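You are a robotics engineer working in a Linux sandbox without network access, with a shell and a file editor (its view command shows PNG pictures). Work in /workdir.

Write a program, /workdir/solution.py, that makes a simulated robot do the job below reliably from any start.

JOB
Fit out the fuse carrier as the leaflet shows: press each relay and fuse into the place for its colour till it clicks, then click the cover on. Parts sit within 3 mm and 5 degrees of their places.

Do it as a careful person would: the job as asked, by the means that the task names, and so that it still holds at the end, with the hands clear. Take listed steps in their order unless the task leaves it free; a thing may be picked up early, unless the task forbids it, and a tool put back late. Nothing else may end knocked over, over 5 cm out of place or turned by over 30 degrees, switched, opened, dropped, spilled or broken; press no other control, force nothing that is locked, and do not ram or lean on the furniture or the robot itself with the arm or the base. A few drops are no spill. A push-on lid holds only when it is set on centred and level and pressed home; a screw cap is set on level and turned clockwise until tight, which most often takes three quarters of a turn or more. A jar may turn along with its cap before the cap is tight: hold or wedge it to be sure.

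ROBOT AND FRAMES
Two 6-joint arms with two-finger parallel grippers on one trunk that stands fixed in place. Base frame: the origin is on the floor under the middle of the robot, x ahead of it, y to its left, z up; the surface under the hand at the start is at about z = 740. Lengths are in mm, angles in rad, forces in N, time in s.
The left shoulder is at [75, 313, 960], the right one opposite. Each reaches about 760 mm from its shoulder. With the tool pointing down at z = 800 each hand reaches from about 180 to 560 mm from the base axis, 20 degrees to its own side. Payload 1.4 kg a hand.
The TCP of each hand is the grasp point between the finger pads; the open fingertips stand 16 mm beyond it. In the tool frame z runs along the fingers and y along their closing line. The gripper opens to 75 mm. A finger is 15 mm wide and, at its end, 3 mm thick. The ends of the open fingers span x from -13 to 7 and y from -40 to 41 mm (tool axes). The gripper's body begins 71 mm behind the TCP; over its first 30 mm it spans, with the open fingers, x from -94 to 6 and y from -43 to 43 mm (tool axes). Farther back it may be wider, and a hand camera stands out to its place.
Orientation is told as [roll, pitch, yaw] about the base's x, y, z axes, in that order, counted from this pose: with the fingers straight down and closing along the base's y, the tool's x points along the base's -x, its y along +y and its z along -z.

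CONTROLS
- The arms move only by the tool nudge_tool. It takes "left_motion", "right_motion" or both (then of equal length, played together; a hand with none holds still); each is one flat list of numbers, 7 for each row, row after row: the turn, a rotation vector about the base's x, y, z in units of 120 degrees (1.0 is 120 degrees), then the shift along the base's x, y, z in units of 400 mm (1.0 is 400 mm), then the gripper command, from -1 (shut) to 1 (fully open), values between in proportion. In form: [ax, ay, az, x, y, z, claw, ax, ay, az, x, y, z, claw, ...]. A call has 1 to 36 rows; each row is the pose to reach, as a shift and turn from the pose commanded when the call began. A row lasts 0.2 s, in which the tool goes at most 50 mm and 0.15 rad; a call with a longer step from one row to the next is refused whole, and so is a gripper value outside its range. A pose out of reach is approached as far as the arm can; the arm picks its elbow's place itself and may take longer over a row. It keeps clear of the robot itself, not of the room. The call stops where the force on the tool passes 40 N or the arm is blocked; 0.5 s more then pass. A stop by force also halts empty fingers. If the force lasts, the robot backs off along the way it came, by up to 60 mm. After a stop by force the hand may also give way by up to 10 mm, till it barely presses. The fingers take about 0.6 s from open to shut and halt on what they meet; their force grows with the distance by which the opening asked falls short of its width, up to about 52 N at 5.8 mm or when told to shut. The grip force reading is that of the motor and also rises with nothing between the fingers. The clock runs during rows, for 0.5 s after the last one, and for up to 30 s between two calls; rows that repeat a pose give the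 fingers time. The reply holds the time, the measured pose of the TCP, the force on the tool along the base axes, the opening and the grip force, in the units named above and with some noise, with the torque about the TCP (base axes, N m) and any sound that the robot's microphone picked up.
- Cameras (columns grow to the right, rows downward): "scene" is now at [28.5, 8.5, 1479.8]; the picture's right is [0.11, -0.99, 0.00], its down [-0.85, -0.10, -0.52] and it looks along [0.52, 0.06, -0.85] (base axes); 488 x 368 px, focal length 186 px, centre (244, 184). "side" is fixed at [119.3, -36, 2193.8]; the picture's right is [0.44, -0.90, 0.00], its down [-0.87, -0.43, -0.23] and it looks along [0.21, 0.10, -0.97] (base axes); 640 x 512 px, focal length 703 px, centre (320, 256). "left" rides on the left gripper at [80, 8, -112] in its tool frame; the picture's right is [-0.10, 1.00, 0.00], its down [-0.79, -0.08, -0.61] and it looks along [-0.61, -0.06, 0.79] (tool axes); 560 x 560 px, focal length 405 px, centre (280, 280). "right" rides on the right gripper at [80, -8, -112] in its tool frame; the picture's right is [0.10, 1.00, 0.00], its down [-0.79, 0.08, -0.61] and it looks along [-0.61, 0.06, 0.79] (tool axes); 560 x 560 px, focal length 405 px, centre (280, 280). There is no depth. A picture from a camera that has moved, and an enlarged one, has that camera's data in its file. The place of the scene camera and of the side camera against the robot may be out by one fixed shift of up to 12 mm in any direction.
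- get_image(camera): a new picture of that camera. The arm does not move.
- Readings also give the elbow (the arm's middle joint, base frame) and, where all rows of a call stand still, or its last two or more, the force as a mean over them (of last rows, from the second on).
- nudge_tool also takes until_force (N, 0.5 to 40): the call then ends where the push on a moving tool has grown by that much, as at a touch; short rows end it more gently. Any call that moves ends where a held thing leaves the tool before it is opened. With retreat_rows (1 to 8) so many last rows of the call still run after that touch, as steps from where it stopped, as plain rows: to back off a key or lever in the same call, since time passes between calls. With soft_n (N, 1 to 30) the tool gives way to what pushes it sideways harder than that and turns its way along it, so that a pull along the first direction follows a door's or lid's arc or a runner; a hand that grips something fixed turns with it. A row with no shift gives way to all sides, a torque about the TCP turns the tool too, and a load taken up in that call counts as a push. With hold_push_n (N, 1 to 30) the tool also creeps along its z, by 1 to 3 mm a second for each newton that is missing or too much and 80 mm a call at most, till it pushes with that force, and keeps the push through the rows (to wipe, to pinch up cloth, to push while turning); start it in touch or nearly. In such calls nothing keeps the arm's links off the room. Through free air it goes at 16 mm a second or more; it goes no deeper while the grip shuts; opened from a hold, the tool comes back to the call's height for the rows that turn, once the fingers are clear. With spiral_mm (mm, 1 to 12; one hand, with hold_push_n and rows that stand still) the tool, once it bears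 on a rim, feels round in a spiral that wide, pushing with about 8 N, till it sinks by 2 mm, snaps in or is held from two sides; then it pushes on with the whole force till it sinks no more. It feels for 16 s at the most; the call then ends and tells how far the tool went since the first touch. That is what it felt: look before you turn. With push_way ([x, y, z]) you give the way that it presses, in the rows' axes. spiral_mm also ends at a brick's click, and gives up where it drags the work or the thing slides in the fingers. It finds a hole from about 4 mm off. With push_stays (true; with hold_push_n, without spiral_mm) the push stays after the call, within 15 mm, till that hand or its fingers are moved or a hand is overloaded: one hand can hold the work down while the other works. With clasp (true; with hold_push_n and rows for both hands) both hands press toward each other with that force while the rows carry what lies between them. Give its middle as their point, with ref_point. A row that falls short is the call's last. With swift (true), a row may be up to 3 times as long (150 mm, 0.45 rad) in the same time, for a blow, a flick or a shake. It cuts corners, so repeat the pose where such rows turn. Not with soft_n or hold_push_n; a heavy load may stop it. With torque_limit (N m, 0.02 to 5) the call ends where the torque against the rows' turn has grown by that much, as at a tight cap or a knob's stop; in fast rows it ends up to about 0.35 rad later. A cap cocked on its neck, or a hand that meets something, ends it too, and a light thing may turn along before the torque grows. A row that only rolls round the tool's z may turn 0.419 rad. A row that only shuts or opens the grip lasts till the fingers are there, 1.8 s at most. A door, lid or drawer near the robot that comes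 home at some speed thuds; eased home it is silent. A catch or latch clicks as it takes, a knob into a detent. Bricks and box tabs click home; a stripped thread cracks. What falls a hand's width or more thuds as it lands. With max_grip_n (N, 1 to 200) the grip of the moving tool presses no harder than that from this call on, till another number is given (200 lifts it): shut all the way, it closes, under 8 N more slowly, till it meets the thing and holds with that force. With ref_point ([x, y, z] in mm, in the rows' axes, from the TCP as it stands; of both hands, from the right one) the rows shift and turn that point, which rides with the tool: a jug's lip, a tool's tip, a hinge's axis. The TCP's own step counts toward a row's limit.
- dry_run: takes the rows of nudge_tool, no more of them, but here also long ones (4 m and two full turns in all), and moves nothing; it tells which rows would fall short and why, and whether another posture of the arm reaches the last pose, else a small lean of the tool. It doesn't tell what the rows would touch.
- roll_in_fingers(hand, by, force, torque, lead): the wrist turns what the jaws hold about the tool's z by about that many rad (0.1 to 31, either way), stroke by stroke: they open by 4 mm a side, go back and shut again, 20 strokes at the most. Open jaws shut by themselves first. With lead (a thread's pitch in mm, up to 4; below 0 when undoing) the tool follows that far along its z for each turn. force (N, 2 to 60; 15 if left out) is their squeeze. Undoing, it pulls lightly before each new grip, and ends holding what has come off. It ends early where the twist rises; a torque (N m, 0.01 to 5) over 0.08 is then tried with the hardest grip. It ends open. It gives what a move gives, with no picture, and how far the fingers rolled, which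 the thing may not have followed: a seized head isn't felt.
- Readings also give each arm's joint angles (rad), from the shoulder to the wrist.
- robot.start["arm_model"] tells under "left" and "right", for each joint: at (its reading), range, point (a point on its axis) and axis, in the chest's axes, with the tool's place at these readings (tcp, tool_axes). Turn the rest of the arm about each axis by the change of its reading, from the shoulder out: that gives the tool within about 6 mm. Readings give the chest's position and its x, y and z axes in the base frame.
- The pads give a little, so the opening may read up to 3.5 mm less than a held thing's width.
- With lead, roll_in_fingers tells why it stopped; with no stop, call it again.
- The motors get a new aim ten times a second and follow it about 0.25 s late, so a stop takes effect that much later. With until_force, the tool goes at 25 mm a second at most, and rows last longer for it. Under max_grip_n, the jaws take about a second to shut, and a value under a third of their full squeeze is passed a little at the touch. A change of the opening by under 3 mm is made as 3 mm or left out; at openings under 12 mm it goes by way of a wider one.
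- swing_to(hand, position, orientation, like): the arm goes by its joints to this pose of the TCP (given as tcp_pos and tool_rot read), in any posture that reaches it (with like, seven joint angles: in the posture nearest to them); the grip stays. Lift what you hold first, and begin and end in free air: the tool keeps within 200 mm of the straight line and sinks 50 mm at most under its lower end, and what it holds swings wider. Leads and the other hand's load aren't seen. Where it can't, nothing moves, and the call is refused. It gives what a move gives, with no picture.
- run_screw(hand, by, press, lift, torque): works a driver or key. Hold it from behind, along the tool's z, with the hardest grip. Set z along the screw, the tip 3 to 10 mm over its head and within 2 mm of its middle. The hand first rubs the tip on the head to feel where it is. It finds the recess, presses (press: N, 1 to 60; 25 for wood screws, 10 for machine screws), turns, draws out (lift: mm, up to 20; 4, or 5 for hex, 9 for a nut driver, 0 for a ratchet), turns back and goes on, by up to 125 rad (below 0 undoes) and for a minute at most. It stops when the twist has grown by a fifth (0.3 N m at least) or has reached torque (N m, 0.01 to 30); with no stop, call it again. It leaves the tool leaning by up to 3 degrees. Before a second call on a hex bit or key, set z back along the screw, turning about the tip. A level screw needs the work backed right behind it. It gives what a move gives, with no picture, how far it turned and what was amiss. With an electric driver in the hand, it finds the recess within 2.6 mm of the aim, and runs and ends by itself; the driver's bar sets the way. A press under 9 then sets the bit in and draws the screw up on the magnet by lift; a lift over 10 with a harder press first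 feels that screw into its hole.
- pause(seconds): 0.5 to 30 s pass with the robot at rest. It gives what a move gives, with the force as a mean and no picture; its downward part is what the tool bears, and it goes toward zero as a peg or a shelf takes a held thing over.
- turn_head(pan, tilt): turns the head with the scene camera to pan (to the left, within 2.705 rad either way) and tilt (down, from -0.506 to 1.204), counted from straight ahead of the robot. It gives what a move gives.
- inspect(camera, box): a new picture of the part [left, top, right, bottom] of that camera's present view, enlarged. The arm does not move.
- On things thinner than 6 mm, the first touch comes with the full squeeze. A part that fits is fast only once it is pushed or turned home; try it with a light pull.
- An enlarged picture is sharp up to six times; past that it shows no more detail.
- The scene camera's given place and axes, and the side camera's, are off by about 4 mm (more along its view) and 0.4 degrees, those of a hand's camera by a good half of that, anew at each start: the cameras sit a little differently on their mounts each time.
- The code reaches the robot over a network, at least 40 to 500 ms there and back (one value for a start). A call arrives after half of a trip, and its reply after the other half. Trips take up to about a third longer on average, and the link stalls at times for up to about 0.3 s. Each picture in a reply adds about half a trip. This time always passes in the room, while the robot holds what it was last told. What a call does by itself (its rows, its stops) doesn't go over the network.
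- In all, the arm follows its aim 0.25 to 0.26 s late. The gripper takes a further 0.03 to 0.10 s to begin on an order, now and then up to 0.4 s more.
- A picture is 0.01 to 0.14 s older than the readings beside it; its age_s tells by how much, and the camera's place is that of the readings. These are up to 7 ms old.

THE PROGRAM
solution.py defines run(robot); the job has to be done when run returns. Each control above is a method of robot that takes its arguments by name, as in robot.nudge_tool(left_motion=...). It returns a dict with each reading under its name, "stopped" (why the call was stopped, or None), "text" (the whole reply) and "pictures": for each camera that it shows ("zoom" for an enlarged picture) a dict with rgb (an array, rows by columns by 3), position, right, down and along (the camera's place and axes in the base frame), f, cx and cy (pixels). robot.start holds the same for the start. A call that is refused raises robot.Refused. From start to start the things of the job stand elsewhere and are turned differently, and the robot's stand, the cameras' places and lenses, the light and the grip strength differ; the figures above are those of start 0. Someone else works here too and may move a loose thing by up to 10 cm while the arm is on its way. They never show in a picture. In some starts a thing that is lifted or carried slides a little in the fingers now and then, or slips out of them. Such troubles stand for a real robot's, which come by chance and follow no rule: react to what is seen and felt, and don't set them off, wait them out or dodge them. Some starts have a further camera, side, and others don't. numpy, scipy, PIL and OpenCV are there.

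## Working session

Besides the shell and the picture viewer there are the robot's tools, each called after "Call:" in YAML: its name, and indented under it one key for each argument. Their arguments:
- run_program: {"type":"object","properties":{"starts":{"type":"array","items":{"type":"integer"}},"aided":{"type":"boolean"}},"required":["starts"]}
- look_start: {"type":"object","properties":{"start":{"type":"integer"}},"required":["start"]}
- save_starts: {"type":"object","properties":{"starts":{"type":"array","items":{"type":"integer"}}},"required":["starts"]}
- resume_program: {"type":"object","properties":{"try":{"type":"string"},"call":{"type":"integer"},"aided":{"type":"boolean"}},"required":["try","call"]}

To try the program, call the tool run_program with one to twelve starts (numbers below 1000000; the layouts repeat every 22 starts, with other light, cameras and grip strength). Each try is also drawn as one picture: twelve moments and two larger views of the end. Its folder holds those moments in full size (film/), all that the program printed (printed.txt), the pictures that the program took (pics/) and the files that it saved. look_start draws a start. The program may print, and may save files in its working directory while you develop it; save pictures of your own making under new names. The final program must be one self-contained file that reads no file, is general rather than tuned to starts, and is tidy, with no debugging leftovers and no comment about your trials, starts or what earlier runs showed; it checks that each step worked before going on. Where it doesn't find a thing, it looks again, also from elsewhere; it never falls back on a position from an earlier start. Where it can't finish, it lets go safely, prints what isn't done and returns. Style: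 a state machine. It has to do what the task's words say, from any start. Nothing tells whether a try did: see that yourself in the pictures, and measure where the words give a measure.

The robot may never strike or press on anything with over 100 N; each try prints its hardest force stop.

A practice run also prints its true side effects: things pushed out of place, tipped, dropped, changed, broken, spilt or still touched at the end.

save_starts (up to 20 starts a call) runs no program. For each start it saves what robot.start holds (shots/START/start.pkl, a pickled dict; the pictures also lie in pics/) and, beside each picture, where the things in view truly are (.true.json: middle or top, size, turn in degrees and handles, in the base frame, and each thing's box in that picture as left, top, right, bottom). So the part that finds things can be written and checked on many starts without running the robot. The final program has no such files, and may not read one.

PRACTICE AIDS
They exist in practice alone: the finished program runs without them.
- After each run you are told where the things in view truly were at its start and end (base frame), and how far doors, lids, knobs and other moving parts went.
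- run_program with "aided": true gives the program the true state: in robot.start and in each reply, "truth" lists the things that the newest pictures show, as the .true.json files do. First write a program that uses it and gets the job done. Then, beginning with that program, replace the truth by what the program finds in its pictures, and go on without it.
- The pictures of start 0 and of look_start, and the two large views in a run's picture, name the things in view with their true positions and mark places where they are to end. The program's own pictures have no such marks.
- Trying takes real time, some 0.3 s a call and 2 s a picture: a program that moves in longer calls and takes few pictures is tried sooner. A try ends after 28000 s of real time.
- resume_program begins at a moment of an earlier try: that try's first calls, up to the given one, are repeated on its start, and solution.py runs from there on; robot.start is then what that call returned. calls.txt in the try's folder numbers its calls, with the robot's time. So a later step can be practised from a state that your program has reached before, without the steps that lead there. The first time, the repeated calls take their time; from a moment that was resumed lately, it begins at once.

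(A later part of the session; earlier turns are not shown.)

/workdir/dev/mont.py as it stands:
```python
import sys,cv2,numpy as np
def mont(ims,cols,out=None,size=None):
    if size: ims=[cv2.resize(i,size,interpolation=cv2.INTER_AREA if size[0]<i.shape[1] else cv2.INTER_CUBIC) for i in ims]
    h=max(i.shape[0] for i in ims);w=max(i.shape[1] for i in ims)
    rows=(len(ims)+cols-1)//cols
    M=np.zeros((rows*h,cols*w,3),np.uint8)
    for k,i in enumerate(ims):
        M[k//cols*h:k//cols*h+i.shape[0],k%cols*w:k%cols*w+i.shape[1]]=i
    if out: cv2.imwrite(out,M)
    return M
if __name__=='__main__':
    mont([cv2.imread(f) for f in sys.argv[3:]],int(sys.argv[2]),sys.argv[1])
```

```bash
cd /workdir && cat src/k_planner.py
```

```text
# ----------------------------------------------------------------- planning

HALF_TURNS = np.array([np.eye(4), turn(2, np.pi)])   # every part fits either way round
STANDOFF = 32.0   # how far short of its goal a hand stops to look
SIDE_GRIP = (58 * DEG, 215 * DEG)   # grips that leave a part's top free for the other hand


class Grips:
    """Ways to hold a thing, each as the tool's pose in the thing's frame."""

    def __init__(self, shape, tools):
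        self.shape, self.tools = shape, tools
        self.axis = np.abs(tools[:, :3, 1]).argmax(1)   # along which the fingers close
        self.width = (shape.high - shape.low)[self.axis]
        self.angle = np.arctan2(tools[:, 2, 0], -tools[:, 2, 2])   # 0 straight from the top
        self.from_top = abs(self.angle) < 42 * DEG
        self.from_side = (self.angle - SIDE_GRIP[0]) % (2 * np.pi) < SIDE_GRIP[1] - SIDE_GRIP[0]
        pad = corners(np.arange(-9, 7.1, 1.0), 0, np.arange(1.5, 15.6, 1.0))
        pad = pad[FINGER[0].distance(pad + EY) < 0.01]
        self.bite = (shape.body.distance(place(tools, pad)) < 0).mean(1)   # the pad's share that bears

    @staticmethod
    def usual(shape):
        angles = np.arange(-60, 31, 6) if shape is COVER else np.arange(-180, 180, 7.5)
        depths = {FUSE: (3.2, 1.8, 0), RELAY: (1, -3), COVER: (6, 2)}[shape]
        quarter, angle, depth = grid(np.arange(4) * np.pi / 2, angles * DEG, depths)
        spot = shape.middle - vectors(z=2.5 * np.sin(angle) ** 2 * (shape is not COVER))
        return Grips(shape, turn(2, quarter) @ shift(spot) @ turn(1, angle) @ POINTING_DOWN
                     @ shift(vectors(z=depth) - FINGERTIP))


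GRIPS = {shape: Grips.usual(shape) for shape in (FUSE, RELAY, COVER)}
LOAD_SKIN = {shape: np.vstack([skin(piece, 30 if shape is COVER else 12) for piece in shape.pieces]) for shape in GRIPS}


def backed(tool, distance=STANDOFF):
    return tool @ shift(-distance * EZ)


def raised(tool, height):
    return shift(height * EZ) @ tool


def awkwardness(joints):
    """A cost for postures near the joints' ends; infinite beyond them."""
    room = np.minimum(joints - JOINT_LOW, JOINT_HIGH - joints)
    return np.where(room.min(-1) > 0.015, np.exp(-np.maximum(room, 0) / (0.1, 0.1, 0.3, 0.1, 0.1, 0.1)).sum(-1), np.inf)


def cheapest(costs, surcharge, most=400, batch=16):
    """The index with the least cost once a slow surcharge is added, and that cost; None if there is none."""
    order = np.argsort(costs)[:min(most, np.isfinite(costs).sum())]
    best = None, np.inf
    for first in range(0, len(order), batch):
        chosen = order[first:first + batch]
        if costs[chosen[0]] > best[1] - 0.02:
            break
        totals = costs[chosen] + surcharge(chosen)
        if totals.min() < best[1]:
            best = chosen[totals.argmin()], totals.min()
    return best


def crowding(room, ample=5.0):
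    """A cost for little room; infinite for none."""
    return np.where(room > 0, np.maximum(1 - room / ample, 0) ** 2, np.inf)


@dataclass
class Reach:
    """A planned pose of one hand on a thing."""
    arm: Arm
    grip: np.ndarray   # the tool's pose in the thing's frame
    opening: float
    frame: np.ndarray = None   # where the thing is to be, if not where it is now


class Planner:
    """Finds grips, postures and paths that are in reach and clear of everything."""

    def __init__(self, rig, scene):
        self.rig, self.scene = rig, scene
        self.random = np.random.default_rng(0)

    def room(self, arm, joints, width, obstacles, load=None):
        """The room to spare between an arm and the obstacles, for each posture."""
        frames = link_frames(arm.base, joints + arm.misreading(joints))
        hand = arm.hand.skin(width)
        margins = np.minimum(0.07 * (FINGERTIP[2] - hand[:, 2]), 10) + 0.5
        rooms = [clearance(obstacles, place(frames[-1], hand)) - margins]
        rooms += [clearance(obstacles, place(frame, points)) - 8 for frame, points in zip(frames[2:], LINK_SKINS)]
        if load is not None:
            rooms.append(clearance(obstacles, place(frames[-1], load)) - 1)
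        return np.concatenate(rooms, -1).min(-1)

    def path(self, arm, goal):
        """A joint path through free air."""
        obstacles = self.scene.obstacles() + self.rig.other(arm).solids(loaded=True)
        load = place(arm.hold, LOAD_SKIN[arm.part.shape]) if arm.part else None

        def lifted(joints, height):
            tool = arm.tool_at(joints)
            inward = unit((arm.base - tool[:3, 3]) * (1, 1, 0))
            return np.clip(arm.joints_for(shift((EZ + 0.2 * inward) * height) @ tool), JOINT_LOW + 0.05, JOINT_HIGH - 0.05)

        def shortfall(stops):
            parts = [np.linspace(a, b, int(np.abs(b - a).max() / 0.05) + 2) for a, b in zip(stops, stops[1:])]
            joints = np.vstack(parts)
            room = self.room(arm, joints, arm.width, obstacles, load)
            way = np.r_[0, np.cumsum(length(np.diff(forward(arm.base, joints)[:, :3, 3], axis=0)))]
            return (np.minimum(np.minimum(room[0] + 0.2 * way, room[-1] + 0.2 * (way[-1] - way)) - 4, 18) - room).max()

        ends = np.array([arm.joints, goal])
        routes = [[]] + [[lifted(end, height) for end, height in zip(ends, heights) if height]
                         for heights in ((0, 60), (60, 0), (60, 60), (130, 130))]
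        routes += [[lifted(ends[0], 60 * (k % 2)), ends.mean(0) + self.random.normal((0, -0.4, 0.2, 0, 0, 0), 0.3),
                    lifted(goal, 60 * (k // 2 % 2))] for k in range(24)]
        best = np.inf, None
        for route in routes:
            route = [np.clip(stop, JOINT_LOW + 0.02, JOINT_HIGH - 0.02) for stop in route] + [goal]
            best = min(best, (shortfall([arm.joints] + route), route), key=lambda pair: pair[0])
            if best[0] <= 0:
                break
        trace("  path", arm.name, len(best[1]), best[0])
        if best[0] > 10:
            raise Setback("no clear path")
        return best[1]

    def vantage(self, arm, point, distances, liking):
        """A posture in which the hand's camera sees a point past the fingers; `liking` rates joints and sight lines."""
        count = 1500
        yaw, pitch, roll = self.random.uniform((-2.0, -0.8, -0.7), (2.0, 0.6, 0.7), (count, 3)).T
        turned = turn(2, heading(point - arm.base) + yaw) @ turn(1, pitch) @ turn(0, roll) @ POINTING_DOWN
        sights = place(turned, unit(np.array([-0.33, 0, 0.95])))
        eyes = point - sights * self.random.uniform(*distances, (count, 1))
        joints = arm.joints_for(shift(eyes - place(turned, arm.mount[:3, 3])) @ turned)
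        obstacles = self.scene.obstacles() + self.rig.other(arm).solids()
        index, _ = cheapest(0.3 * awkwardness(joints) - liking(joints, sights),
                            lambda some: crowding(self.room(arm, joints[some], arm.width, obstacles) - 24))
        return None if index is None else joints[index]

    def seatings(self, arm, grips, socket):
        """For each grip, the cost of pressing the part home with it, and the seat's pose that goes with that."""
        seats = socket.seat @ HALF_TURNS
        costs = np.full((2, len(grips.tools)), np.inf)
        obstacles = self.scene.obstacles(socket) if socket.shape is not COVER else TRUNK + [
            solid for leaflet in self.scene.all_of(LEAFLET) for solid in leaflet.solids()]
        for seat, cost in zip(seats, costs):
            tools = self.scene.carrier @ seat @ grips.tools
            joints = arm.joints_for(tools)
            rough = (2 * awkwardness(joints) + awkwardness(arm.joints_for(raised(tools, 50))) + 1 - grips.bite
                     + grips.angle ** 2 + 0.3 * (grips.width > 50))
            for width in set(grips.width):
                some = np.isfinite(rough) & grips.from_top & (grips.width == width) & (joints[:, 2] > ELBOW_BEND + 0.4)
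                cost[some] = rough[some] + crowding(self.room(arm, joints[some], width + 8, obstacles))
        return costs.min(0), seats[costs.argmin(0)]

    def steps_to_go(self, socket):
        """For each arm and usual grip, about how many more holds it takes to seat the part."""
        grips = GRIPS[socket.shape]
        seatings = {arm: self.seatings(arm, grips, socket)[0] for arm in self.rig.arms}
        crosswise = {arm: np.array([costs[grips.axis != axis].min() for axis in (0, 1)])[grips.axis]
                     for arm, costs in seatings.items()}
        steps = {}
        for arm in self.rig.arms:
            taken = crosswise[self.rig.other(arm)]
            options = [0.3 * seatings[arm], np.where(np.isfinite(np.minimum(taken, crosswise[arm])), 3.0, 5.0)]
            if socket.shape is not COVER:
                options.append(np.where(grips.from_side, np.minimum(1 + 0.2 * taken, 3), np.inf)
                               + np.maximum(80 * DEG - abs(grips.angle), 0))
            if socket.shape is RELAY:
                options.append(np.where(grips.from_top, 2.5, np.inf))
            steps[arm] = np.min(options, 0)
        return steps

    def pick(self, thing, steps, frame=None, most=400):
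        """The best way to pick a thing up where it lies, or at a given pose, and its cost."""
        grips, frame = GRIPS[thing.shape], thing.frame if frame is None else frame
        obstacles = self.scene.obstacles(thing)
        ground = [obstacles.pop()] + thing.shape.solids(frame)[1:] * (thing.shape is COVER)
        tools = frame @ grips.tools
        best = None, np.inf
        for arm, gap in itertools.product(self.rig.arms, (6.0, 3.0)):
            joints, before = arm.joints_for(tools), arm.joints_for(backed(tools))

            def surcharge(some):
                out = np.zeros(len(some))
                for width in set(grips.width[some]):
                    same = grips.width[some] == width
                    at, off, opening = joints[some[same]], before[some[same]], width + 2 * gap
                    out[same] = (1.5 * crowding(self.room(arm, np.array([at, off]), opening, obstacles).min(0))
                                 + crowding(self.room(arm, at, opening, ground) + 0.5, 0.5))
                return out

            costs = (steps[arm] + 0.6 * (awkwardness(joints) + awkwardness(before)) + 0.4 * (gap < 5)
                     + 0.2 / np.maximum(grips.bite, 1e-3) + 2 * (1 + tools[:, 2, 2]))
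            costs[(grips.bite < 0.15) | (tools[:, 2, 2] > -0.45)] = np.inf
            index, cost = cheapest(np.where(costs < best[1], costs, np.inf), surcharge, most)
            if cost < best[1]:
                best = Reach(arm, grips.tools[index], grips.width[index] + 2 * gap), cost
        return best

    def put_down(self, arm, steps):
        """A free spot on the table for the held thing, from where it can be picked up best."""
        thing, grips = arm.part, GRIPS[arm.part.shape]
        shape, scene = thing.shape, self.scene
        spots = corners(np.arange(230, 700, 22), np.arange(-560, 561, 22), scene.table)
        ring = place(turn(2, np.arange(8) * np.pi / 4), 60 * EX)
        free = clearance(scene.solids(), spots + 3 * EZ, 80)
        keep = (free > min(shape.radius + 8, 65)) & scene.bare(spots) & (
            scene.bare(spots[:, None] + ring) | (clearance(scene.solids(), spots[:, None] + ring, 80) < 70)).all(1)
        if not keep.any():
            raise Setback("no free spot on the table")
        rests = np.array([rest @ half for rest in RESTS.get(shape, [np.eye(4)]) for half in HALF_TURNS])
        rests = rests[(rests @ inverse(arm.hold))[:, 2, 2] < -0.45]
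        count = 9000
        spot, rest = self.random.choice(np.flatnonzero(keep), count), self.random.choice(rests, count)
        frames = shape.resting(shift(spots[spot]) @ turn(2, self.random.uniform(0, 2 * np.pi, count)) @ rest
                               @ shift(-shape.middle), scene.table)
        tools = frames @ inverse(arm.hold)
        joints = arm.joints_for(tools)
        costs = (awkwardness(joints) + awkwardness(arm.joints_for(raised(tools, STANDOFF))) - free[spot] / 100
                 + length(spots[spot] - (350, 0, scene.table)) / 800)
        onward, live = np.full(count, 9.0), np.isfinite(costs) & ((shape is not FUSE) | (abs(rest[:, 2, 0]) > 0.9))
        for picker in self.rig.arms:
            square = (np.abs(np.sin(2 * grips.angle)) < 0.01) | (grips.angle < 0) & grips.from_top
            order = np.argsort(np.where(square, steps[picker] - 0.01 * grips.bite, np.inf))[:square.sum()]
            _, firsts = np.unique(grips.tools[order, :3, :3].round(2) + 0.0, axis=0, return_index=True)
            for index in order[firsts]:
                tools = frames @ grips.tools[index]
                some = live & (tools[:, 2, 2] < -0.75) & (onward > steps[picker][index])
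                onward[some] = np.minimum(onward[some], steps[picker][index] + awkwardness(picker.joints_for(tools[some])))
        solids = scene.solids()

        def surcharge(some):
            return (crowding(self.room(arm, joints[some], arm.width + 14, solids + TRUNK), 15)
                    + crowding(self.room(arm, joints[some], arm.width, scene.obstacles()[-1:]) + 3, 1)
                    + crowding(clearance(solids, place(frames[some], LOAD_SKIN[shape])).min(1) - 8, 25))

        index, cost = cheapest(costs + onward, surcharge, 3000, 64)
        trace("  put down", cost, onward[index or 0])
        if index is None:
            raise Setback("no free spot in reach")
        return frames[index]

    def handover(self, giver, wanted):
        """Where the other hand can take the held part with one of the usual grips, rated by `wanted`."""
        taker, shape = self.rig.other(giver), giver.part.shape
        grips, held = GRIPS[shape], Grips(shape, inverse(giver.hold)[None])
        giving = [solid for width in held.width[0] + np.array([0, 10]) for solid in giver.hand.solids(width, held.tools[0])]
        wanted = np.where(grips.axis != held.axis[0], wanted, np.inf)
        for index in np.flatnonzero(np.isfinite(wanted)):
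            tool, opening = grips.tools[index], grips.width[index] + 12
            leaving = place(np.array([backed(held.tools[0], d) for d in (0, 20, 45)]), giver.hand.skin(held.width[0]))
            gap = min(clearance(giving, place(np.array([tool, backed(tool)]), taker.hand.skin(opening))).min(),
                      clearance(taker.hand.solids(opening, tool), leaving).min())
            wanted[index] += 2 * crowding(gap, 6)
        count = 30000
        spots = self.random.uniform((260, -260, 60), (520, 260, 200), (count, 3)) + EZ * self.scene.table
        yaw, pitch, roll = self.random.uniform((-1.4, -1.5, -np.pi), (1.4, 0.3, np.pi), (count, 3)).T
        tools = (shift(spots) @ turn(2, heading(spots - giver.base) + yaw) @ turn(1, pitch) @ turn(2, roll)
                 @ POINTING_DOWN)
        gives, frames = giver.joints_for(tools), tools @ giver.hold
        base = (awkwardness(gives) + awkwardness(giver.joints_for(backed(tools, 45))) + (spots[:, 2] - self.scene.table) / 200
                + 1 - clearance(self.scene.tops(), spots * (1, 1, 0) + EZ * (self.scene.table + 2), 70) / 70)
        gives, frames, base = (a[np.isfinite(base)] for a in (gives, frames, base))
        obstacles = self.scene.obstacles()
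        best = None, np.inf
        for index in np.argsort(wanted)[:min(6, np.isfinite(wanted).sum())]:
            tools, opening = frames @ grips.tools[index], grips.width[index] + 12
            takes = taker.joints_for(np.array([tools, backed(tools)]))

            def surcharge(some):
                apart = [min(self.room(taker, takes[:, k], opening, giver.solids(gives[k])[-len(LINKS):]).min(),
                             self.room(giver, gives[k], giver.width, taker.solids(takes[0, k])[-len(LINKS):])) for k in some]
                return crowding(np.min([self.room(taker, takes[:, some], opening, obstacles).min(0), apart,
                                        self.room(giver, gives[some], giver.width, obstacles)], 0) - 10, 15)

            costs = wanted[index] + base + awkwardness(takes).sum(0)
            choice, cost = cheapest(np.where(costs < best[1], costs, np.inf), surcharge, 200)
            if cost < best[1]:
                best = Reach(taker, grips.tools[index], opening, frames[choice]), cost
        trace("  handover", best[1], np.sort(wanted)[:3])
        return best[0]

    def touch(self, thing, frames, obstacles):
        """How shut fingertips can bear on a thing's top at each of these poses."""
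        body = place(thing.frame, thing.shape.body.corners)
        heights = np.linspace(thing.middle[2], body[:, 2].max(), 60)
        column = vectors(*thing.middle[:2], heights)
        top = column[thing.shape.body.at(thing.frame).distance(column) < 0.01][-1]
        best = None, np.inf
        for arm in self.rig.arms:
            yaw, lean, roll = grid(np.arange(-20, 21, 20) * DEG, np.arange(0, 71, 4) * DEG, np.arange(-110, 111, 22) * DEG)
            turned = turn(2, heading(top - arm.base) + yaw) @ turn(1, -lean) @ turn(2, roll) @ POINTING_DOWN
            ends = place(turned, corners((-3, 6), (-2.5, 2.5), FINGERTIP[2]))
            bearing = np.exp(ends[..., 2:].min(1, keepdims=True) - ends[..., 2:])
            grips = inverse(thing.frame) @ shift(top - (ends * bearing).sum(1) / bearing.sum(1)) @ turned
            joints = arm.joints_for(np.array(frames)[:, None] @ grips)
            index, cost = cheapest(awkwardness(joints).sum(0) + lean ** 2 + 0.1 * abs(roll),
                                   lambda some: crowding(self.room(arm, joints[:, some], 0, obstacles).min(0) + 2))
            if cost < best[1]:
                best = Reach(arm, grips[index], 0.0, frames[-1]), cost
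        return best[0]

    def drag(self, thing, steps):
        """How to slide a thing under a fingertip to where it can be picked up, or at least nearer."""
        solids = self.scene.solids(thing)
        points = place(thing.frame, LOAD_SKIN[thing.shape])
        tight = min(clearance(solids, points).min() - 1.5, 2)
        way, far = grid(np.arange(24) * np.pi / 12, (25, 50, 90, 140))
        moves = vectors(far * np.cos(way), far * np.sin(way))
        swept = points + (np.linspace(0, 1, 12)[:, None, None] * moves)[..., None, :]
        gaps = clearance(solids, swept).min(-1)
        away = np.min([length((thing.middle + moves - arm.base)[:, :2]) for arm in self.rig.arms], 0)
        costs = np.maximum(away - 450, 0) / 100 + far / 200 - gaps[-1] / 20 + 3 * (gaps.min(0) < tight)
        fallback = None
        for index in np.argsort(costs)[:14]:
            frames = [shift(share * moves[index]) @ thing.frame for share in (0, 0.33, 0.67, 1)]
            reach = self.touch(thing, frames, self.scene.obstacles(thing))
            if reach and self.pick(thing, steps, frames[-1], 60)[0]:
                return reach
            fallback = fallback or reach
        return fallback
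```

```bash
cd /workdir && cat src/j_scene.py src/e_shapes.py; cat dev/off.py dev/rep.py
```

```text
# ---------------------------------------------------------------- the scene

TABLE_HEIGHT = 740.0   # roughly; the carrier gives the exact height
COVER_SEAT = -7.5
CARRIER_SOLIDS = [Solid.around(np.vstack([corners((-124.7, 124.7), (-57.2, 57.2), 0),
                                          corners((-130, 130), (-63, 63), (-9, -CARRIER_HEIGHT))])),
                  Solid.block(153.5, 70, -CARRIER_HEIGHT, 4 - CARRIER_HEIGHT)]
BOLTS = [Solid.block(6, 6, 4, 10).at(shift(spot)) for spot in corners((-143, 143), (-52, 52), -CARRIER_HEIGHT)]
TRUNK = [Solid.around(corners((-150, 150), (-400, 400), (860, 902))), Solid.around(corners((-90, 90), (-90, 90), (900, 1600)))]
WORK_AREA = corners((150, 900), (-760, 760), TABLE_HEIGHT)


@dataclass(eq=False)
class Thing:
    shape: Shape
    colour: str
    frame: np.ndarray
    support: float = 1.0
    setbacks: int = 0

    @property
    def middle(self):
        return place(self.frame, self.shape.middle)

    def solids(self):
        return [LEAFLET_STAND.at(self.frame)] if self.shape is LEAFLET else self.shape.solids(self.frame)


@dataclass(eq=False)
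class Socket:
    """A place on the carrier, with the part that the leaflet asks for and its step there."""
    name: str
    shape: Shape
    colour: str
    seat: np.ndarray
    step: int
    filled: bool = False
    clicked: bool = False
    setbacks: int = 0


class Scene:
    """Where everything is, as last seen."""

    def __init__(self, carrier):
        self.carrier = carrier
        self.things = []     # all that lies loose
        self.sockets = []
        self.dismissed = []  # patches of colour that turned out to be no part
        self.overview = None

    @property
    def table(self):
        return self.carrier[2, 3] - CARRIER_HEIGHT

    def all_of(self, shape, colour=None):
        return [thing for thing in self.things if thing.shape is shape and colour in (None, thing.colour)]

    def carrier_moved(self, carrier):
        """Calibration has found the carrier's true pose; all that was seen beside it goes along."""
        for thing in self.things:
            thing.frame = carrier @ inverse(self.carrier) @ thing.frame
        self.carrier = carrier

    def solids(self, but=None, opaque=False):
        """All that stands on the table, but for one thing or the part in one socket."""
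        out = [solid.at(self.carrier) for solid in CARRIER_SOLIDS + BOLTS]
        for socket in self.sockets:
            if socket.filled and socket is not but:
                out += socket.shape.solids(self.carrier @ socket.seat)[:1 if opaque else 2]
        for thing in self.things:
            if thing is not but:
                out += thing.solids()[:1 if opaque and thing.shape is COVER else None]
        return out

    def obstacles(self, but=None):
        return self.solids(but) + TRUNK + [Solid.block(3000, 3000, self.table - 300, self.table)]

    def tops(self):
        """The bodies on whose flat tops a part can come to lie."""
        return ([solid.at(self.carrier) for solid in CARRIER_SOLIDS]
                + [thing.solids()[-1] for thing in self.things if thing.shape in RACKS + [COVER]])

    def level_under(self, point):
        levels = [top.corners[:, 2].max() for top in self.tops()]
        return max([self.table] + [level for level, top in zip(levels, self.tops())
                                   if top.distance(np.r_[point[:2], level - 1]) < 0])

    def bare(self, points):
        """Whether the head saw bare table under each point."""
        view = self.overview
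        pixels = view.pixels(points * (1, 1, 0) + EZ * self.table)
        colours = sample(blur(view.rgb, 2), pixels).reshape(1, -1, 3)
        return view.shows(pixels) & (likeness(colours, "table").reshape(points.shape[:-1]) > 0.5)

    def settled(self, shape, frame, eye):
        """A seen pose made level if it nearly is, and slid along the line of sight onto what bears it."""
        middle = place(frame, shape.middle)
        up = frame[:3, :3] @ np.round(frame[2, :3])
        if up[2] > np.cos(4 * DEG) * length(up):
            frame = shift(middle) @ from_twist(np.r_[0, 0, 0, np.cross(up, EZ)]) @ shift(-middle) @ frame
        levels = [self.table, self.level_under(middle) if shape in RESTS else self.table]
        rise = min((level - place(frame, shape.corners)[:, 2].min() for level in levels), key=abs)
        return shift((eye - middle) * np.clip(rise, -5, 5) / (eye - middle)[2]) @ frame

    def identify(self, view, pixel, shapes, colour, blockers, but=None):
        """Which of these shapes fits best at a pixel, and its fit."""
        best = None, Fit(np.eye(4), -np.inf, 0, 0, 0)
        others = self.solids(but, opaque=True)
        for shape in shapes:
            levels, leaning = {self.table}, False
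            spot = view.on_level(pixel, self.table + shape.middle[2])
            if shape in RESTS:
                levels = {top.corners[:, 2].max() for top in self.tops()} | levels
                levels = [z for z in levels if self.level_under(view.on_level(pixel, z + 8)) == z] or [self.table]
                spot = view.on_level(pixel, min(levels) + 8)
                leaning = clearance(others, spot - 4 * EZ) < shape.radius
            patch = Patch(view, spot, 1.3 * shape.radius + 16, colour, others + blockers)
            frames = [frame for level in levels for frame in lying_poses(shape, view, pixel, level, leaning)]
            fit = patch.search(shape, frames, self.looseness(shape))
            if shape not in RESTS:
                fit = patch.refine(shape, fit.frame, self.looseness(shape), 0.08 * shape.radius)
            if fit.score > best[1].score:
                best = shape, fit
        return best

    @staticmethod
    def looseness(shape):
        tilt = 0.06 if shape in RESTS else 0.003
        return spread_of((0.2 * shape.radius, 0.2 * shape.radius, 1.5), (tilt, tilt, 0.3))

    def refit(self, view, thing, blockers):
        """Look for a known thing near where it was."""
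        shape = thing.shape
        patch = Patch(view, thing.middle, 1.3 * shape.radius + 16, thing.colour, self.solids(thing, True) + blockers)
        return patch.refine(shape, thing.frame, self.looseness(shape), 3 + 0.02 * shape.radius)

    def update(self, view, blockers):
        """Follow the known things in a wide view, drop those that have gone, and find the others."""
        for thing in list(self.things):
            if view.shows(view.pixels(thing.middle)):
                fit = self.refit(view, thing, blockers)
                if fit.shown > 0.35 and (fit.support < 0.3 or fit.fill < 0.35):
                    trace("gone", thing.shape.name, thing.colour, thing.middle, fit.support, fit.fill, fit.shown)
                    self.things.remove(thing)
                    self.dismissed.clear()
                elif fit.shown > 0.7 and length(place(fit.frame, thing.shape.middle) - thing.middle) > 4:
                    thing.frame = self.settled(thing.shape, fit.frame, view.eye)
        self.discover(view, blockers)

    def examine(self, view, thing, blockers):
        """The fit of a known thing in a close view, however it lies there now; None if it has gone."""
        fit = self.refit(view, thing, blockers)
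        if fit.support < 0.7 or fit.shown < 0.7:
            _, other = self.identify(view, view.pixels(thing.middle), [thing.shape], thing.colour, blockers, thing)
            fit = other if other.score > fit.score + 3 else fit
        trace("  examined", fit.score, fit.support, fit.fill, fit.shown)
        return fit if fit.support > 0.4 and fit.support + fit.fill > 0.75 and fit.shown > 0.2 else None

    def discover(self, view, blockers):
        """Find the things in a view that aren't known yet."""
        smooth = blur(view.rgb, 1)
        for shape, colour, least, most in ((LEAFLET, "paper", 2e4, 9e5), (RACKS[0], "wood", 3e3, 4e4),
                                           (RACKS[1], "wood", 2e3, 4e4), (COVER, "dark", 400, 3000)):
            if not self.all_of(shape):
                for pixel in self.unexplained(view, smooth, colour, least, most, blockers)[:8]:
                    if self.adopt(view, pixel, [shape], colour, blockers):
                        break
        for colour in BRIGHT_COLOURS:
            for pixel in self.unexplained(view, smooth, colour, 60, 3500, blockers):
                self.adopt(view, pixel, [FUSE, RELAY], colour, blockers)
        for pixel in self.unexplained(view, smooth, "dark", 150, 3500, blockers):
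            self.adopt(view, pixel, [RELAY], "black", blockers)

    def unexplained(self, view, smooth, colour, least, most, blockers):
        """Pixels in the work area with a patch of a colour that no known thing accounts for."""
        if colour in BRIGHT_COLOURS:
            known = [s.shape.body.at(self.carrier @ s.seat) for s in self.sockets if s.filled and s.colour == colour]
            known += [t.solids()[0] for t in self.things if t.colour == colour or t.shape is LEAFLET]
        else:
            known = self.solids(opaque=True)
        mask = (likeness(smooth, colour) > 0.5) & (view.outline([s.grown(2) for s in known] + blockers) == 0)
        side = max(2, round({"paper": 6, "dark": 5}.get(colour, 2) * view.scale(self.carrier[:3, 3])))
        mask = cv2.morphologyEx(mask.astype(np.uint8), cv2.MORPH_OPEN, np.ones((min(side, 15),) * 2))
        if colour == "paper":
            mask = cv2.morphologyEx(mask, cv2.MORPH_CLOSE, np.ones((min(3 * side, 45),) * 2))
        level = self.table + (LEAFLET.middle[2] if colour == "paper" else 10)
        pixels = blobs(view, mask, least, most, EZ * level)
        return [pixel for pixel in pixels
                if (abs(view.on_level(pixel, level) - WORK_AREA.mean(0)) < np.ptp(WORK_AREA, axis=0) / 2 + 60)[:2].all()]

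    def adopt(self, view, pixel, shapes, colour, blockers):
        """Take what lies at a pixel into the scene if it has one of these shapes."""
        ray = view.on_level(pixel, self.table)
        if any(kind == (shapes, colour) and length(ray - spot) < 5 for kind, spot in self.dismissed):
            return False
        shape, fit = self.identify(view, pixel, shapes, colour, blockers)
        thing = Thing(shape, colour, self.settled(shape, fit.frame, view.eye), fit.support)
        good = (fit.support > 0.48 and fit.fill > 0.5 and fit.shown > 0.2 and fit.score > 30 * fit.shown
                and clearance(self.solids(), thing.middle) > 0)
        trace("  found" if good else "  no", shape.name, colour, thing.middle, fit.score, fit.support, fit.fill, fit.shown)
        if good:
            self.things.append(thing)
        else:
            self.dismissed.append(((shapes, colour), ray))
        return good
# ------------------------------------------------------ shapes and their edges
# A part's frame lies in the middle of its underside and is upright when the part is seated.

def bevelled(half_x, half_y, low, high, bevel):
    half = np.array([half_x, half_y, (high - low) / 2])
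    return Solid.around(np.vstack([CUBE * (half - bevel * (1 - axis)) for axis in np.eye(3)]) + EZ * (low + high) / 2)


def blade(x, y, half_width, reach):
    outline = [corners((-0.5, 0.5), (-half_width, half_width), (0, 1.7 - reach)),
               corners((-0.3, 0.3), (1.3 - half_width, half_width - 1.3), -reach)]
    return Solid.around(np.vstack(outline) + (x, y, 0))


class Shape:
    """A rigid thing made of convex pieces, with points along their edges. The first piece is its body."""

    def __init__(self, name, pieces, spacing=2.0, clear=()):
        self.name, self.pieces, self.body = name, pieces + list(clear), pieces[0]
        self.opaque, self.spacing = pieces, spacing
        self.corners = np.vstack([piece.corners for piece in self.pieces])
        self.low, self.high = self.body.corners.min(0), self.body.corners.max(0)
        self.middle = (self.low + self.high) / 2
        self.radius = length(self.corners - self.middle).max()
        rows = []
        for index, piece in enumerate(self.pieces):
            hull = ConvexHull(piece.corners)
            for face, neighbours in enumerate(hull.neighbors):
                for corner, other in enumerate(neighbours):
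                    sides = hull.equations[[face, other], :3]
                    start, end = piece.corners[np.delete(hull.simplices[face], corner)]
                    count = int(length(end - start) / spacing) if length(end - start) > 3 else 0
                    if face < other and sides[0] @ sides[1] < 0.95:
                        rows += [np.r_[start + (end - start) * (i + 0.5) / count, unit(end - start), sides.ravel(), index]
                                 for i in range(count)]
        rows = np.array(rows)
        self.points, self.directions = rows[:, :3], rows[:, 3:6]
        self.sides, self.owners = rows[:, 6:12].reshape(-1, 2, 3), rows[:, 12]

    def solids(self, frame):
        return [piece.at(frame) for piece in self.pieces]

    def edges_seen(self, view, frame):
        """What each edge point is worth: most on the outline, less on a crease, nothing where hidden."""
        eye = place(inverse(frame), view.eye)
        sight = unit(eye - self.points)
        facing = (np.einsum("nk,nsk->ns", sight, self.sides) > 0).sum(1)
        worth = np.array([0, 1, 0.3])[facing] * np.sqrt(1.0001 - (sight * self.directions).sum(1) ** 2)
        for index, piece in enumerate(self.opaque[:2]):
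            others = np.flatnonzero((worth > 0) & (self.owners != index))
            worth[others[piece.hides(self.points[others], eye, -0.05)]] = 0
        return worth

    def resting(self, frame, level):
        """The same pose, raised or lowered till the thing bears on a level."""
        return shift(vectors(z=level - place(frame, self.corners)[..., 2].min(-1))) @ frame


FUSE = Shape("fuse", [bevelled(4.5, 14.5, 0, 22, 1.2)] + [blade(0, y, 4.05, 12) for y in (-8.5, 8.5)])
RELAY = Shape("relay", [bevelled(15, 12, 2.5, 27.9, 1.5), Solid.block(15, 11.9, 0, 2.5)]
              + [blade(x, y, 3.3, 11.1) for x, y in ((-9.5, 0), (9.5, 0), (0, -6.5), (0, 6.5))])
COVER = Shape("cover", [bevelled(30, 7, 44.5, 66.7, 1.8)], 4.0, clear=[Solid.block(128.5, 61.3, 0, 44.5)])
RACKS = [Shape("fuse rack", [Solid.block(75, 56, 0, 20)], 6.0), Shape("relay rack", [Solid.block(110, 24, 0, 20)], 6.0)]
PAGE = shift(2 * EZ) @ turn(0, 60 * DEG)   # the leaflet's face, from the middle of its lower edge
LEAFLET = Shape("leaflet", [Solid.around(corners((-210, 210), (0, 300), (-1, 0))).at(PAGE)], 12.0)
LEAFLET_STAND = Solid.around(np.vstack([LEAFLET.corners, corners((-210, 210), (0, 195), 0)]))
PLAN = Shape("plan", [Solid.block(68.5, 30.8, -0.1, 0)], 4.0)   # the leaflet's picture from above
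PLAN_ON_LEAFLET, PLAN_SCALE = PAGE @ shift((125.3, 63.6, 0)), 0.443
# The ways in which each thing can lie on a level, the most usual first.
RESTS = {FUSE: [turn(1, np.pi / 2), turn(0, np.pi / 2), turn(0, np.pi), np.eye(4)],
         RELAY: [turn(0, np.pi / 2), turn(1, np.pi / 2), turn(0, np.pi), np.eye(4)]}
import sys,pickle,glob,time; sys.path.insert(0,'/workdir/dev')
import full
from full import *
from mont import mont
np.set_printoptions(precision=2,suppress=True,linewidth=200)
def verbose(on=True): full.trace=(lambda *a: print(*a) if a[0]!='view' else None) if on else (lambda *a:None)
def lv(run,n):
    d=pickle.load(open(f'/workdir/runs/{run}/views/{n:04d}.pkl','rb'))
    v=View(d['camera'],cv2.imdecode(d['rgb'],1)[...,::-1].copy(),d['focal'],d['centre'],d['frame'],None if d['free'] is None else cv2.imdecode(d['free'],0))
    for k in d:
        if k not in ('rgb','free'): setattr(v,k,d[k])
    v.rgb=v.rgb.astype(np.float32)*d.get('gain',1)
    return v
def nv(run): return len(glob.glob(f'/workdir/runs/{run}/views/*.pkl'))
def bgr(v,g=.7): return (255*np.clip(v.rgb[...,::-1]/255.,0,1)**g).astype(np.uint8)
def dots(im,uv,c=(0,0,255),r=1):
    for u in np.reshape(uv,(-1,2)):
        if abs(u).max()<5000: cv2.circle(im,tuple(int(round(x*16)) for x in u),int(r*16),c,-1,cv2.LINE_AA,4)
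    return im
def label(im,t): cv2.putText(im,str(t),(4,18),0,.6,(255,0,255),2); return im
D6=np.array([1,1,1,DEG,DEG,DEG])
def wire(v,shape,frame,radius=None,size=240,text=''):
    radius=radius or shape.radius*1.4; c=place(frame,shape.middle); k=size/2/(radius*v.scale(c)); o=v.pixels(c)*k-size/2
    im=cv2.warpAffine(bgr(v),np.column_stack([np.eye(2)*k,-o]),(size,size),flags=cv2.INTER_CUBIC)
    return label(dots(im,v.pixels(place(frame,shape.points[shape.edges_seen(v,frame)>0]))*k-o,(255,0,255),.6),text)
import glob
def rep(a,b,n=1):
    hits=[(f,open(f).read()) for f in glob.glob('/workdir/src/*.py')]; hits=[(f,s) for f,s in hits if a in s]
    c=sum(s.count(a) for f,s in hits)
    assert c==n or (n==0 and c>0),(c,a)
    for f,s in hits: open(f,'w').write(s.replace(a,b))
def redef(name,new):
    """replace a whole def/class (by its header text) with new text"""
    hits=[]
    for f in glob.glob('/workdir/src/*.py'):
        L=open(f).read().split('\n')
        hits+=[(f,L,i) for i,l in enumerate(L) if l.lstrip().startswith(name)]
    assert len(hits)==1,(name,len(hits))
    f,L,i=hits[0]; ind=len(L[i])-len(L[i].lstrip()); j=i+1
    while j<len(L) and (not L[j].strip() or len(L[j])-len(L[j].lstrip())>ind): j+=1
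    while not L[j-1].strip(): j-=1
    if not new.strip():
        while not L[i-1].strip(): i-=1
    open(f,'w').write('\n'.join(L[:i]+(new.strip('\n').split('\n') if new.strip() else [])+L[j:]))
```

Call:
run_program:
  starts: [0]
  aided: true

```text
start 0: the program ran to its end; ended at 414 s after 217 calls; force stops 0; side effects: none; picture: runs/014_start0/film.png
truly, at the start (base frame, mm): blade fuse middle [445.0, 295.0, 751.0], turned 104.0 degrees; blade fuse middle [477.0, 526.0, 744.0], turned 159.0 degrees; blade fuse middle [332.0, 5.0, 744.0], turned 164.0 degrees; blade fuse middle [349.0, 92.0, 744.0], turned -167.0 degrees; blade fuse middle [269.0, 159.0, 744.0], turned -129.0 degrees; blade fuse middle [545.0, 375.0, 744.0], turned -118.0 degrees; blade fuse middle [594.0, 163.0, 744.0], turned 179.0 degrees; blade fuse middle [502.0, 310.0, 750.0], turned 17.0 degrees; relay middle [464.0, -360.0, 752.0], turned 56.0 degrees; relay middle [549.0, -68.0, 752.0], turned 77.0 degrees; relay middle [381.0, -81.0, 752.0], turned -24.0 degrees; relay middle [617.0, 99.0, 752.0], turned 123.0 degrees; fuse cover middle [733.0, -187.0, 773.0], turned 15.0 degrees; fuse rack middle [380.0, 396.0, 750.0], turned -76.0 degrees; relay rack middle [487.0, -164.0, 750.0], turned -76.0 degrees
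truly, at the end (base frame, mm): blade fuse middle [445.0, 295.0, 751.0], turned 104.0 degrees; blade fuse middle [477.0, 526.0, 744.0], turned 159.0 degrees; blade fuse middle [332.0, 5.0, 744.0], turned 164.0 degrees; blade fuse middle [349.0, 92.0, 744.0], turned -167.0 degrees; blade fuse middle [269.0, 159.0, 744.0], turned -129.0 degrees; blade fuse middle [545.0, 375.0, 744.0], turned -118.0 degrees; blade fuse middle [594.0, 163.0, 744.0], turned 179.0 degrees; blade fuse middle [502.0, 310.0, 750.0], turned 17.0 degrees; relay middle [277.0, -76.0, 759.0], turned 85.0 degrees; relay middle [549.0, -68.0, 752.0], turned 77.0 degrees; relay middle [582.0, 94.0, 755.0], turned -168.0 degrees; relay middle [619.0, 100.0, 752.0], turned 125.0 degrees; fuse cover middle [733.0, -187.0, 773.0], turned 15.0 degrees; fuse rack middle [380.0, 396.0, 750.0], turned -76.0 degrees
Not done: K1, K2, K3, K4, F1, F2, F3, F4, F5, F6, F7, F8, cover
```

```bash
cd /workdir && grep -v -E "  found|  no |  path" runs/014_start0/log.txt | cut -c1-260
```

```text
c0 v0 0s STATE FIND_CARRIER None
c8 v2 6s   carrier scene 462 484 [-2.28 -1.06 4.51 0.05 0.19 0.26]
c9 v3 6s   carrier scene 462 484 [-2.87 -0.79 4.47 0.02 0.19 -0.02]
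c22 v5 28s STATE CALIBRATE None
c25 v6 38s   carrier left 436 477 [-0.72 0.33 1.15 -3.49 2.73 -0.69]
c27 v7 41s   carrier left 466 484 [-0.67 0.68 4.24 0.06 0.63 0.27]
c29 v8 44s   carrier left 385 405 [ 0.29 -0.29 -0.1 0.08 -0.15 0.02]
c31 v9 49s   carrier left 427 462 [-0.14 0.29 0.22 -0.2 -0.17 0.49]
c33 v10 51s   carrier left 457 471 [ 0.34 0.08 -0.26 -0.19 -0.24 0.14]
c35 v11 54s   carrier left 407 445 [-0.69 -0.85 0.96 -0.35 -0.01 -0.11]
c37 v12 58s   carrier left 423 464 [ 0.04 -0.46 0.04 -0.17 0.11 -0.12]
c39 v13 62s   carrier left 404 429 [ 0.76 0.1 -0.64 -0.14 0.05 0.05]
c41 v14 65s   carrier left 351 368 [-0.1 0.63 0.09 -0.3 0.02 -0.28]
c43 v15 67s   carrier left 412 428 [-0.78 0.48 0.49 -0.09 0.02 0.15]
c45 v16 70s   carrier left 345 403 [-0.23 0.14 -0.66 0.03 -0.05 -0.05]
c47 v17 72s   carrier left 473 484 [-1.03 -0.5 1.12 -0.14 -0.01 -0.16]
c47 v17 72s tips [ 9.25 3.94 12.41] [ 6.39 0.7 14.21]
c51 v18 79s   carrier right 438 484 [-1.53 -1.55 2.75 -0.33 -0.11 -0.18]
c53 v19 82s   carrier right 395 463 [ 2.17 2.98 -5.2 0.52 -0.38 0.31]
c55 v20 86s   carrier right 381 398 [-1.63 0.04 2.95 -0.09 0.15 -0.38]
c57 v21 90s   carrier right 450 462 [ 0.18 2.2 -1.46 0.13 0.22 0.22]
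c59 v22 94s   carrier right 302 352 [-0.67 0.83 0.71 0.19 -0.22 0.24]
c61 v23 98s   carrier right 449 466 [-0.1 1.12 -1.08 0.22 0.08 0.2 ]
c63 v24 100s   carrier right 420 460 [ 0.19 -0.69 2.02 0.18 -0.05 -0.07]
c65 v25 104s   carrier right 379 424 [ 0.73 1.71 -1.87 0.17 0.06 0.24]
c67 v26 108s   carrier right 378 433 [ 0.73 -0.6 1.26 0.14 -0.02 0.3 ]
c69 v27 110s   carrier right 405 438 [-0.31 -0.08 0.93 0.14 0.05 0.08]
c71 v28 113s   carrier right 399 435 [-0.23 0.16 -0.34 0.35 0.21 -0.02]
c73 v29 115s   carrier right 296 351 [ 0.51 -0.37 -1.83 0.09 0.16 0.18]
c73 v29 116s tips [ 5.93 -0.97 18.01] [ 6.76 0.34 14.23]
c74 v29 119s calibrated [474.17 143.96 779.94] [(array([-1.41,  0.52, -0.68, -0.31,  4.19,  2.5 ]), array([-3.52,  0.48,  3.86])), (array([-0.21,  0.07, -0.21, -0.67,  0.61,  0.26]), array([ 0.89,  1.6 , -2.91]))]
c75 v30 120s   carrier scene 459 484 [ 0.03 0.01 0.08 0.01 -0.01 -0.11]
c75 v30 120s STATE READ_LEAFLET None
c76 v31 120s leaflet 0.98 0.87 ['black', 'yellow', 'black', 'blue', 'green', 'yellow', 'red', 'orange', 'blue', 'green', 'orange', 'yellow']
c76 v31 120s STATE CHOOSE None
c89 v33 133s STATE APPROACH K1
c89 v33 133s   reach right black [378.73 -82.81 757.01] 36.00 [90.]
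c91 v34 139s   examined 99.35 0.72 0.91 1.00
c91 v34 139s   seen 0.72 0.91 1.00 [ 13.12 -5.52 -21.77 30. 74.92 2.06] -2.21
c91 v34 139s   reach right black [380.38 -85.4 751.94] 42.00 [90.]
c93 v35 141s   examined 100.27 0.79 0.94 1.00
c93 v35 141s   seen 0.79 0.94 1.00 [ 0.14 0.96 -1.71 0.37 0.01 -0.26] -1.84
c93 v35 141s STATE GRASP K1
c94 v35 141s   settle [-0.25 -1.15 -0.22]
c95 v35 142s   at grasp [-0.3 0.36 1.2 -0.12 0.08 0.07] [0.2 0.2 1.4]
c97 v35 145s STATE DECIDE K1
c98 v36 146s   hold right 29.00 0.80 0.95 0.85 [ 0.52 0.32 -1.15 -0.08 0.24 -0.09]
c98 v36 146s   held [0] [89.9] [0.85] [-0.3 1. 12.01] inf
c98 v36 147s   handover 0.83 [0.2 0.21 0.21]
c98 v36 147s STATE HAND_OVER K1
c101 v37 156s   hold right 29.00 0.85 0.96 0.85 [-0.65 0.15 1.55 -0.31 0.36 -0.22]
c102 v38 157s   taker sees 0.84 0.95 0.44 [-1.32 -0.39 11.53 -1.29 -0.03 -0.47]
c103 v38 158s   settle [-0.86 -1.95 1.79]
c104 v38 159s   settle [-0.28 0.12 0.3 ]
c105 v39 160s   taker sees 0.89 0.96 0.56 [-1.15 -1.13 0.28 -0.05 0.18 -0.09]
c106 v39 161s   settle [-1.43 -2.97 3.82]
c107 v39 163s   settle [-1.63 -0.33 -0.05]
c108 v39 164s   settle [0.03 0.43 0.28]
c112 v39 169s STATE DECIDE K1
c113 v40 170s   hold left 23.00 0.87 1.00 0.82 [-2.28 0.12 0.64 0.09 -0.73 0.3 ]
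c113 v40 170s   held [1] [-14.32] [0.9] [-1.67 -0.14 14.56] 0.23
c113 v40 170s STATE SET_IN K1
c114 v40 173s   stopped left stopped in row 17 (left hand): the held thing left the tool; the commanded pose is now the measured one
c114 v40 173s SETBACK stopped in row 17 (left hand): the held thing left the tool; the commanded pose is now the measured one
c114 v40 173s STATE RECOVER K1
c115 v40 174s STATE CHOOSE K1
c129 v42 184s STATE APPROACH K1
c129 v42 184s   reach right black [ 472.06 -360.48 751.94] 42.00 [-97.5]
c132 v43 188s   examined 102.32 0.77 0.87 1.00
c132 v43 188s   seen 0.77 0.87 1.00 [ 0.04 -3.47 -3.69 -1.02 1.09 1.83] -4.10
c132 v43 188s STATE GRASP K1
c133 v43 188s   settle [ 1.68 -1.67 0.42]
c134 v43 189s   settle [ 1.4 -1.42 -0.63]
c135 v43 190s   settle [-0.89 -0.62 -0.37]
c136 v43 190s   at grasp [-1.89 0.31 -0.35 0.25 0.56 -0.21] [-0.3 0. 1.2]
c138 v43 193s STATE DECIDE K1
c139 v44 194s   hold right 29.20 0.74 0.99 0.88 [ 0.98 0.26 -1.33 -0.13 4.62 0.26]
c139 v44 194s   held [0] [-101.51] [0.91] [-0.22 -1.6 12.27] inf
c139 v44 194s STATE PUT_DOWN K1
c139 v44 194s   put down 0.50 1.09
c142 v44 201s   laid [ 0.71 -1.33 -2.21 -0.1 0.09 -0.07] [ 368.92 -111.54 751.94]
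c144 v44 203s STATE APPROACH K1
c144 v44 203s   reach right black [362. -98. 751.94] 42.00 [90.]
c146 v45 205s   examined 101.65 0.78 0.97 1.00
c146 v45 205s   seen 0.78 0.97 1.00 [ 0.75 -2.74 -2.61 -1.14 -0.37 0.72] -2.96
c146 v45 205s STATE GRASP K1
c147 v45 206s   settle [ 1.56 -0.52 -0.22]
c148 v45 207s   settle [ 2.23 -0.66 0.96]
c149 v45 207s   settle [0.72 1.08 0.74]
c150 v45 208s   settle [-0.78 -1.17 -0.43]
c151 v45 209s   at grasp [-0.1 -0.12 -0.8 -0.01 0. -0.1 ] [ 0.2 0.2 -0.7]
c153 v45 211s STATE DECIDE K1
c154 v46 212s   hold right 29.00 0.80 0.98 0.86 [ 0.74 0.46 0.87 -0.14 1.48 -0.2 ]
c154 v46 212s   held [0] [88.52] [0.88] [ 0.42 -1.24 11.88] inf
c154 v46 213s   handover 0.72 [0.21 0.21 0.22]
c154 v46 213s STATE HAND_OVER K1
c157 v47 220s   hold right 29.00 0.81 0.94 0.86 [-0.15 0.05 0.3 -0.4 -0.03 -0.11]
c158 v48 220s   taker sees 0.88 0.79 0.53 [-2.24 -1.69 11.63 -0.77 0.36 -0.98]
c159 v48 222s   settle [ 6.5 9.8 -9.27]
c160 v48 224s   settle [1.67 0.25 1.12]
c161 v48 225s   settle [ 4.98 5.14 -3.35]
c162 v49 225s   taker sees 0.88 0.94 0.55 [-1.34 -0.49 0.14 -0.28 -0.04 -0.05]
c163 v49 227s   settle [ 6.8 8.58 -5.62]
c164 v49 228s   settle [-5.43 -2.62 -0.43]
c165 v49 229s   settle [9.39 5.4 0.78]
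c169 v49 234s STATE DECIDE K1
c170 v50 235s   hold left 22.80 0.89 0.98 0.90 [-0.99 0.27 6.13 0.08 -0.35 0.56]
c170 v50 235s   held [1] [-15.57] [0.22] [-7.32 0.17 24.34] 0.93
c170 v50 235s STATE SET_IN K1
c173 v51 240s   hold left 22.80 0.83 0.92 0.90 [ 0.31 0.02 -0.48 -0.03 0.06 -0.01]
c174 v52 241s   carrier left 281 295 [-0.76 0.73 -0.48 -0.14 0.05 -0.21]
c175 v52 242s   settle [ 1.62 -1.84 0.25]
c176 v52 243s   settle [ 1.49 -0.58 0.25]
c177 v52 244s   settle [ 1.1 -1.64 -0.44]
c178 v52 245s   settle [-0.14 -0.92 0.57]
c179 v52 246s   lowered 0 0.18 [ 6.65 -2.33 10.92 -0.3 -1.6 0.28] [ 0.1 -0.1 6.4]
c181 v53 248s   hold left 22.80 0.82 0.93 0.90 [-0.31 -0.06 0.21 0.02 -0.29 0. ]
c182 v54 249s   carrier left 243 252 [-0.12 0.76 -0.3 -0.2 -0.11 -0.25]
c183 v54 250s   settle [ 5.2 -2.14 -0.53]
c184 v54 251s   settle [ 1.03 0.21 -0.62]
c185 v54 252s   settle [-1.49 -0.13 -0.46]
c186 v54 253s   settle [ 1.75 -0.39 -0.05]
c187 v54 254s   lowered 1 0.33 [ 3.76 -0.92 10.77 -0.15 -0.97 0.34] [ 1.1 -1. 5.6]
c189 v55 256s   hold left 22.80 0.84 0.93 0.90 [-0.04 -0.03 -0.06 0.02 -0.09 -0.17]
c190 v56 257s   carrier left 243 252 [-0.25 0.27 -0.14 -0.22 -0.09 -0.32]
c191 v56 258s   settle [3.29 0.34 2.32]
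c192 v56 259s   settle [-0.63 0.35 1.6 ]
c193 v56 260s   settle [3.11 0.38 1.08]
c194 v56 260s   settle [-0.91 0.22 1.14]
c195 v56 262s   lowered 2 0.50 [ 3.53 0.19 10.6 -0.12 -0.48 0.07] [ 0. -0.1 5.1]
c197 v57 264s   hold left 22.80 0.85 0.93 0.90 [-0.01 -0.03 0.11 0.04 0.08 0. ]
c198 v58 265s   carrier left 259 267 [-0.07 0.12 -0.21 -0.22 -0.1 -0.21]
c199 v58 266s   settle [2.53 0.2 2.41]
c200 v58 267s   settle [-0.79 0.15 1.11]
c201 v58 268s   settle [ 0.8 -0.27 1.38]
c202 v58 268s   settle [ 0.39 -0.64 1.17]
c203 v58 270s   lowered 3 0.84 [ 1.79 0.37 10.26 -0.04 -0.55 0.31] [-0.8 1.5 3.1]
c205 v59 272s   hold left 22.80 0.82 0.93 0.90 [ 0.18 -0.02 -0.19 0.05 0.22 -0.11]
c206 v60 273s   carrier left 256 267 [-0.48 0.08 -0.16 -0.18 -0.07 -0.22]
c207 v60 274s   settle [1.29 0.77 0.83]
c208 v60 275s   settle [-1.46 -0.35 -0.75]
c209 v60 276s   settle [-0.01 0.52 0.14]
c210 v60 277s   lowered 4 0.82 [ 2.67 0.4 10.28 0.03 -0.73 0.09] [-0.5 -0.1 4.1]
c211 v60 278s SETBACK the part doesn't go in
c211 v60 278s STATE RECOVER K1
c211 v60 278s STATE FINISH K1
c211 v60 279s   put down -0.55 0.08
c214 v60 283s   laid [ 2.38 -0.83 2.24 -0.29 -0.29 0.47] [274. -76. 751.04]
```

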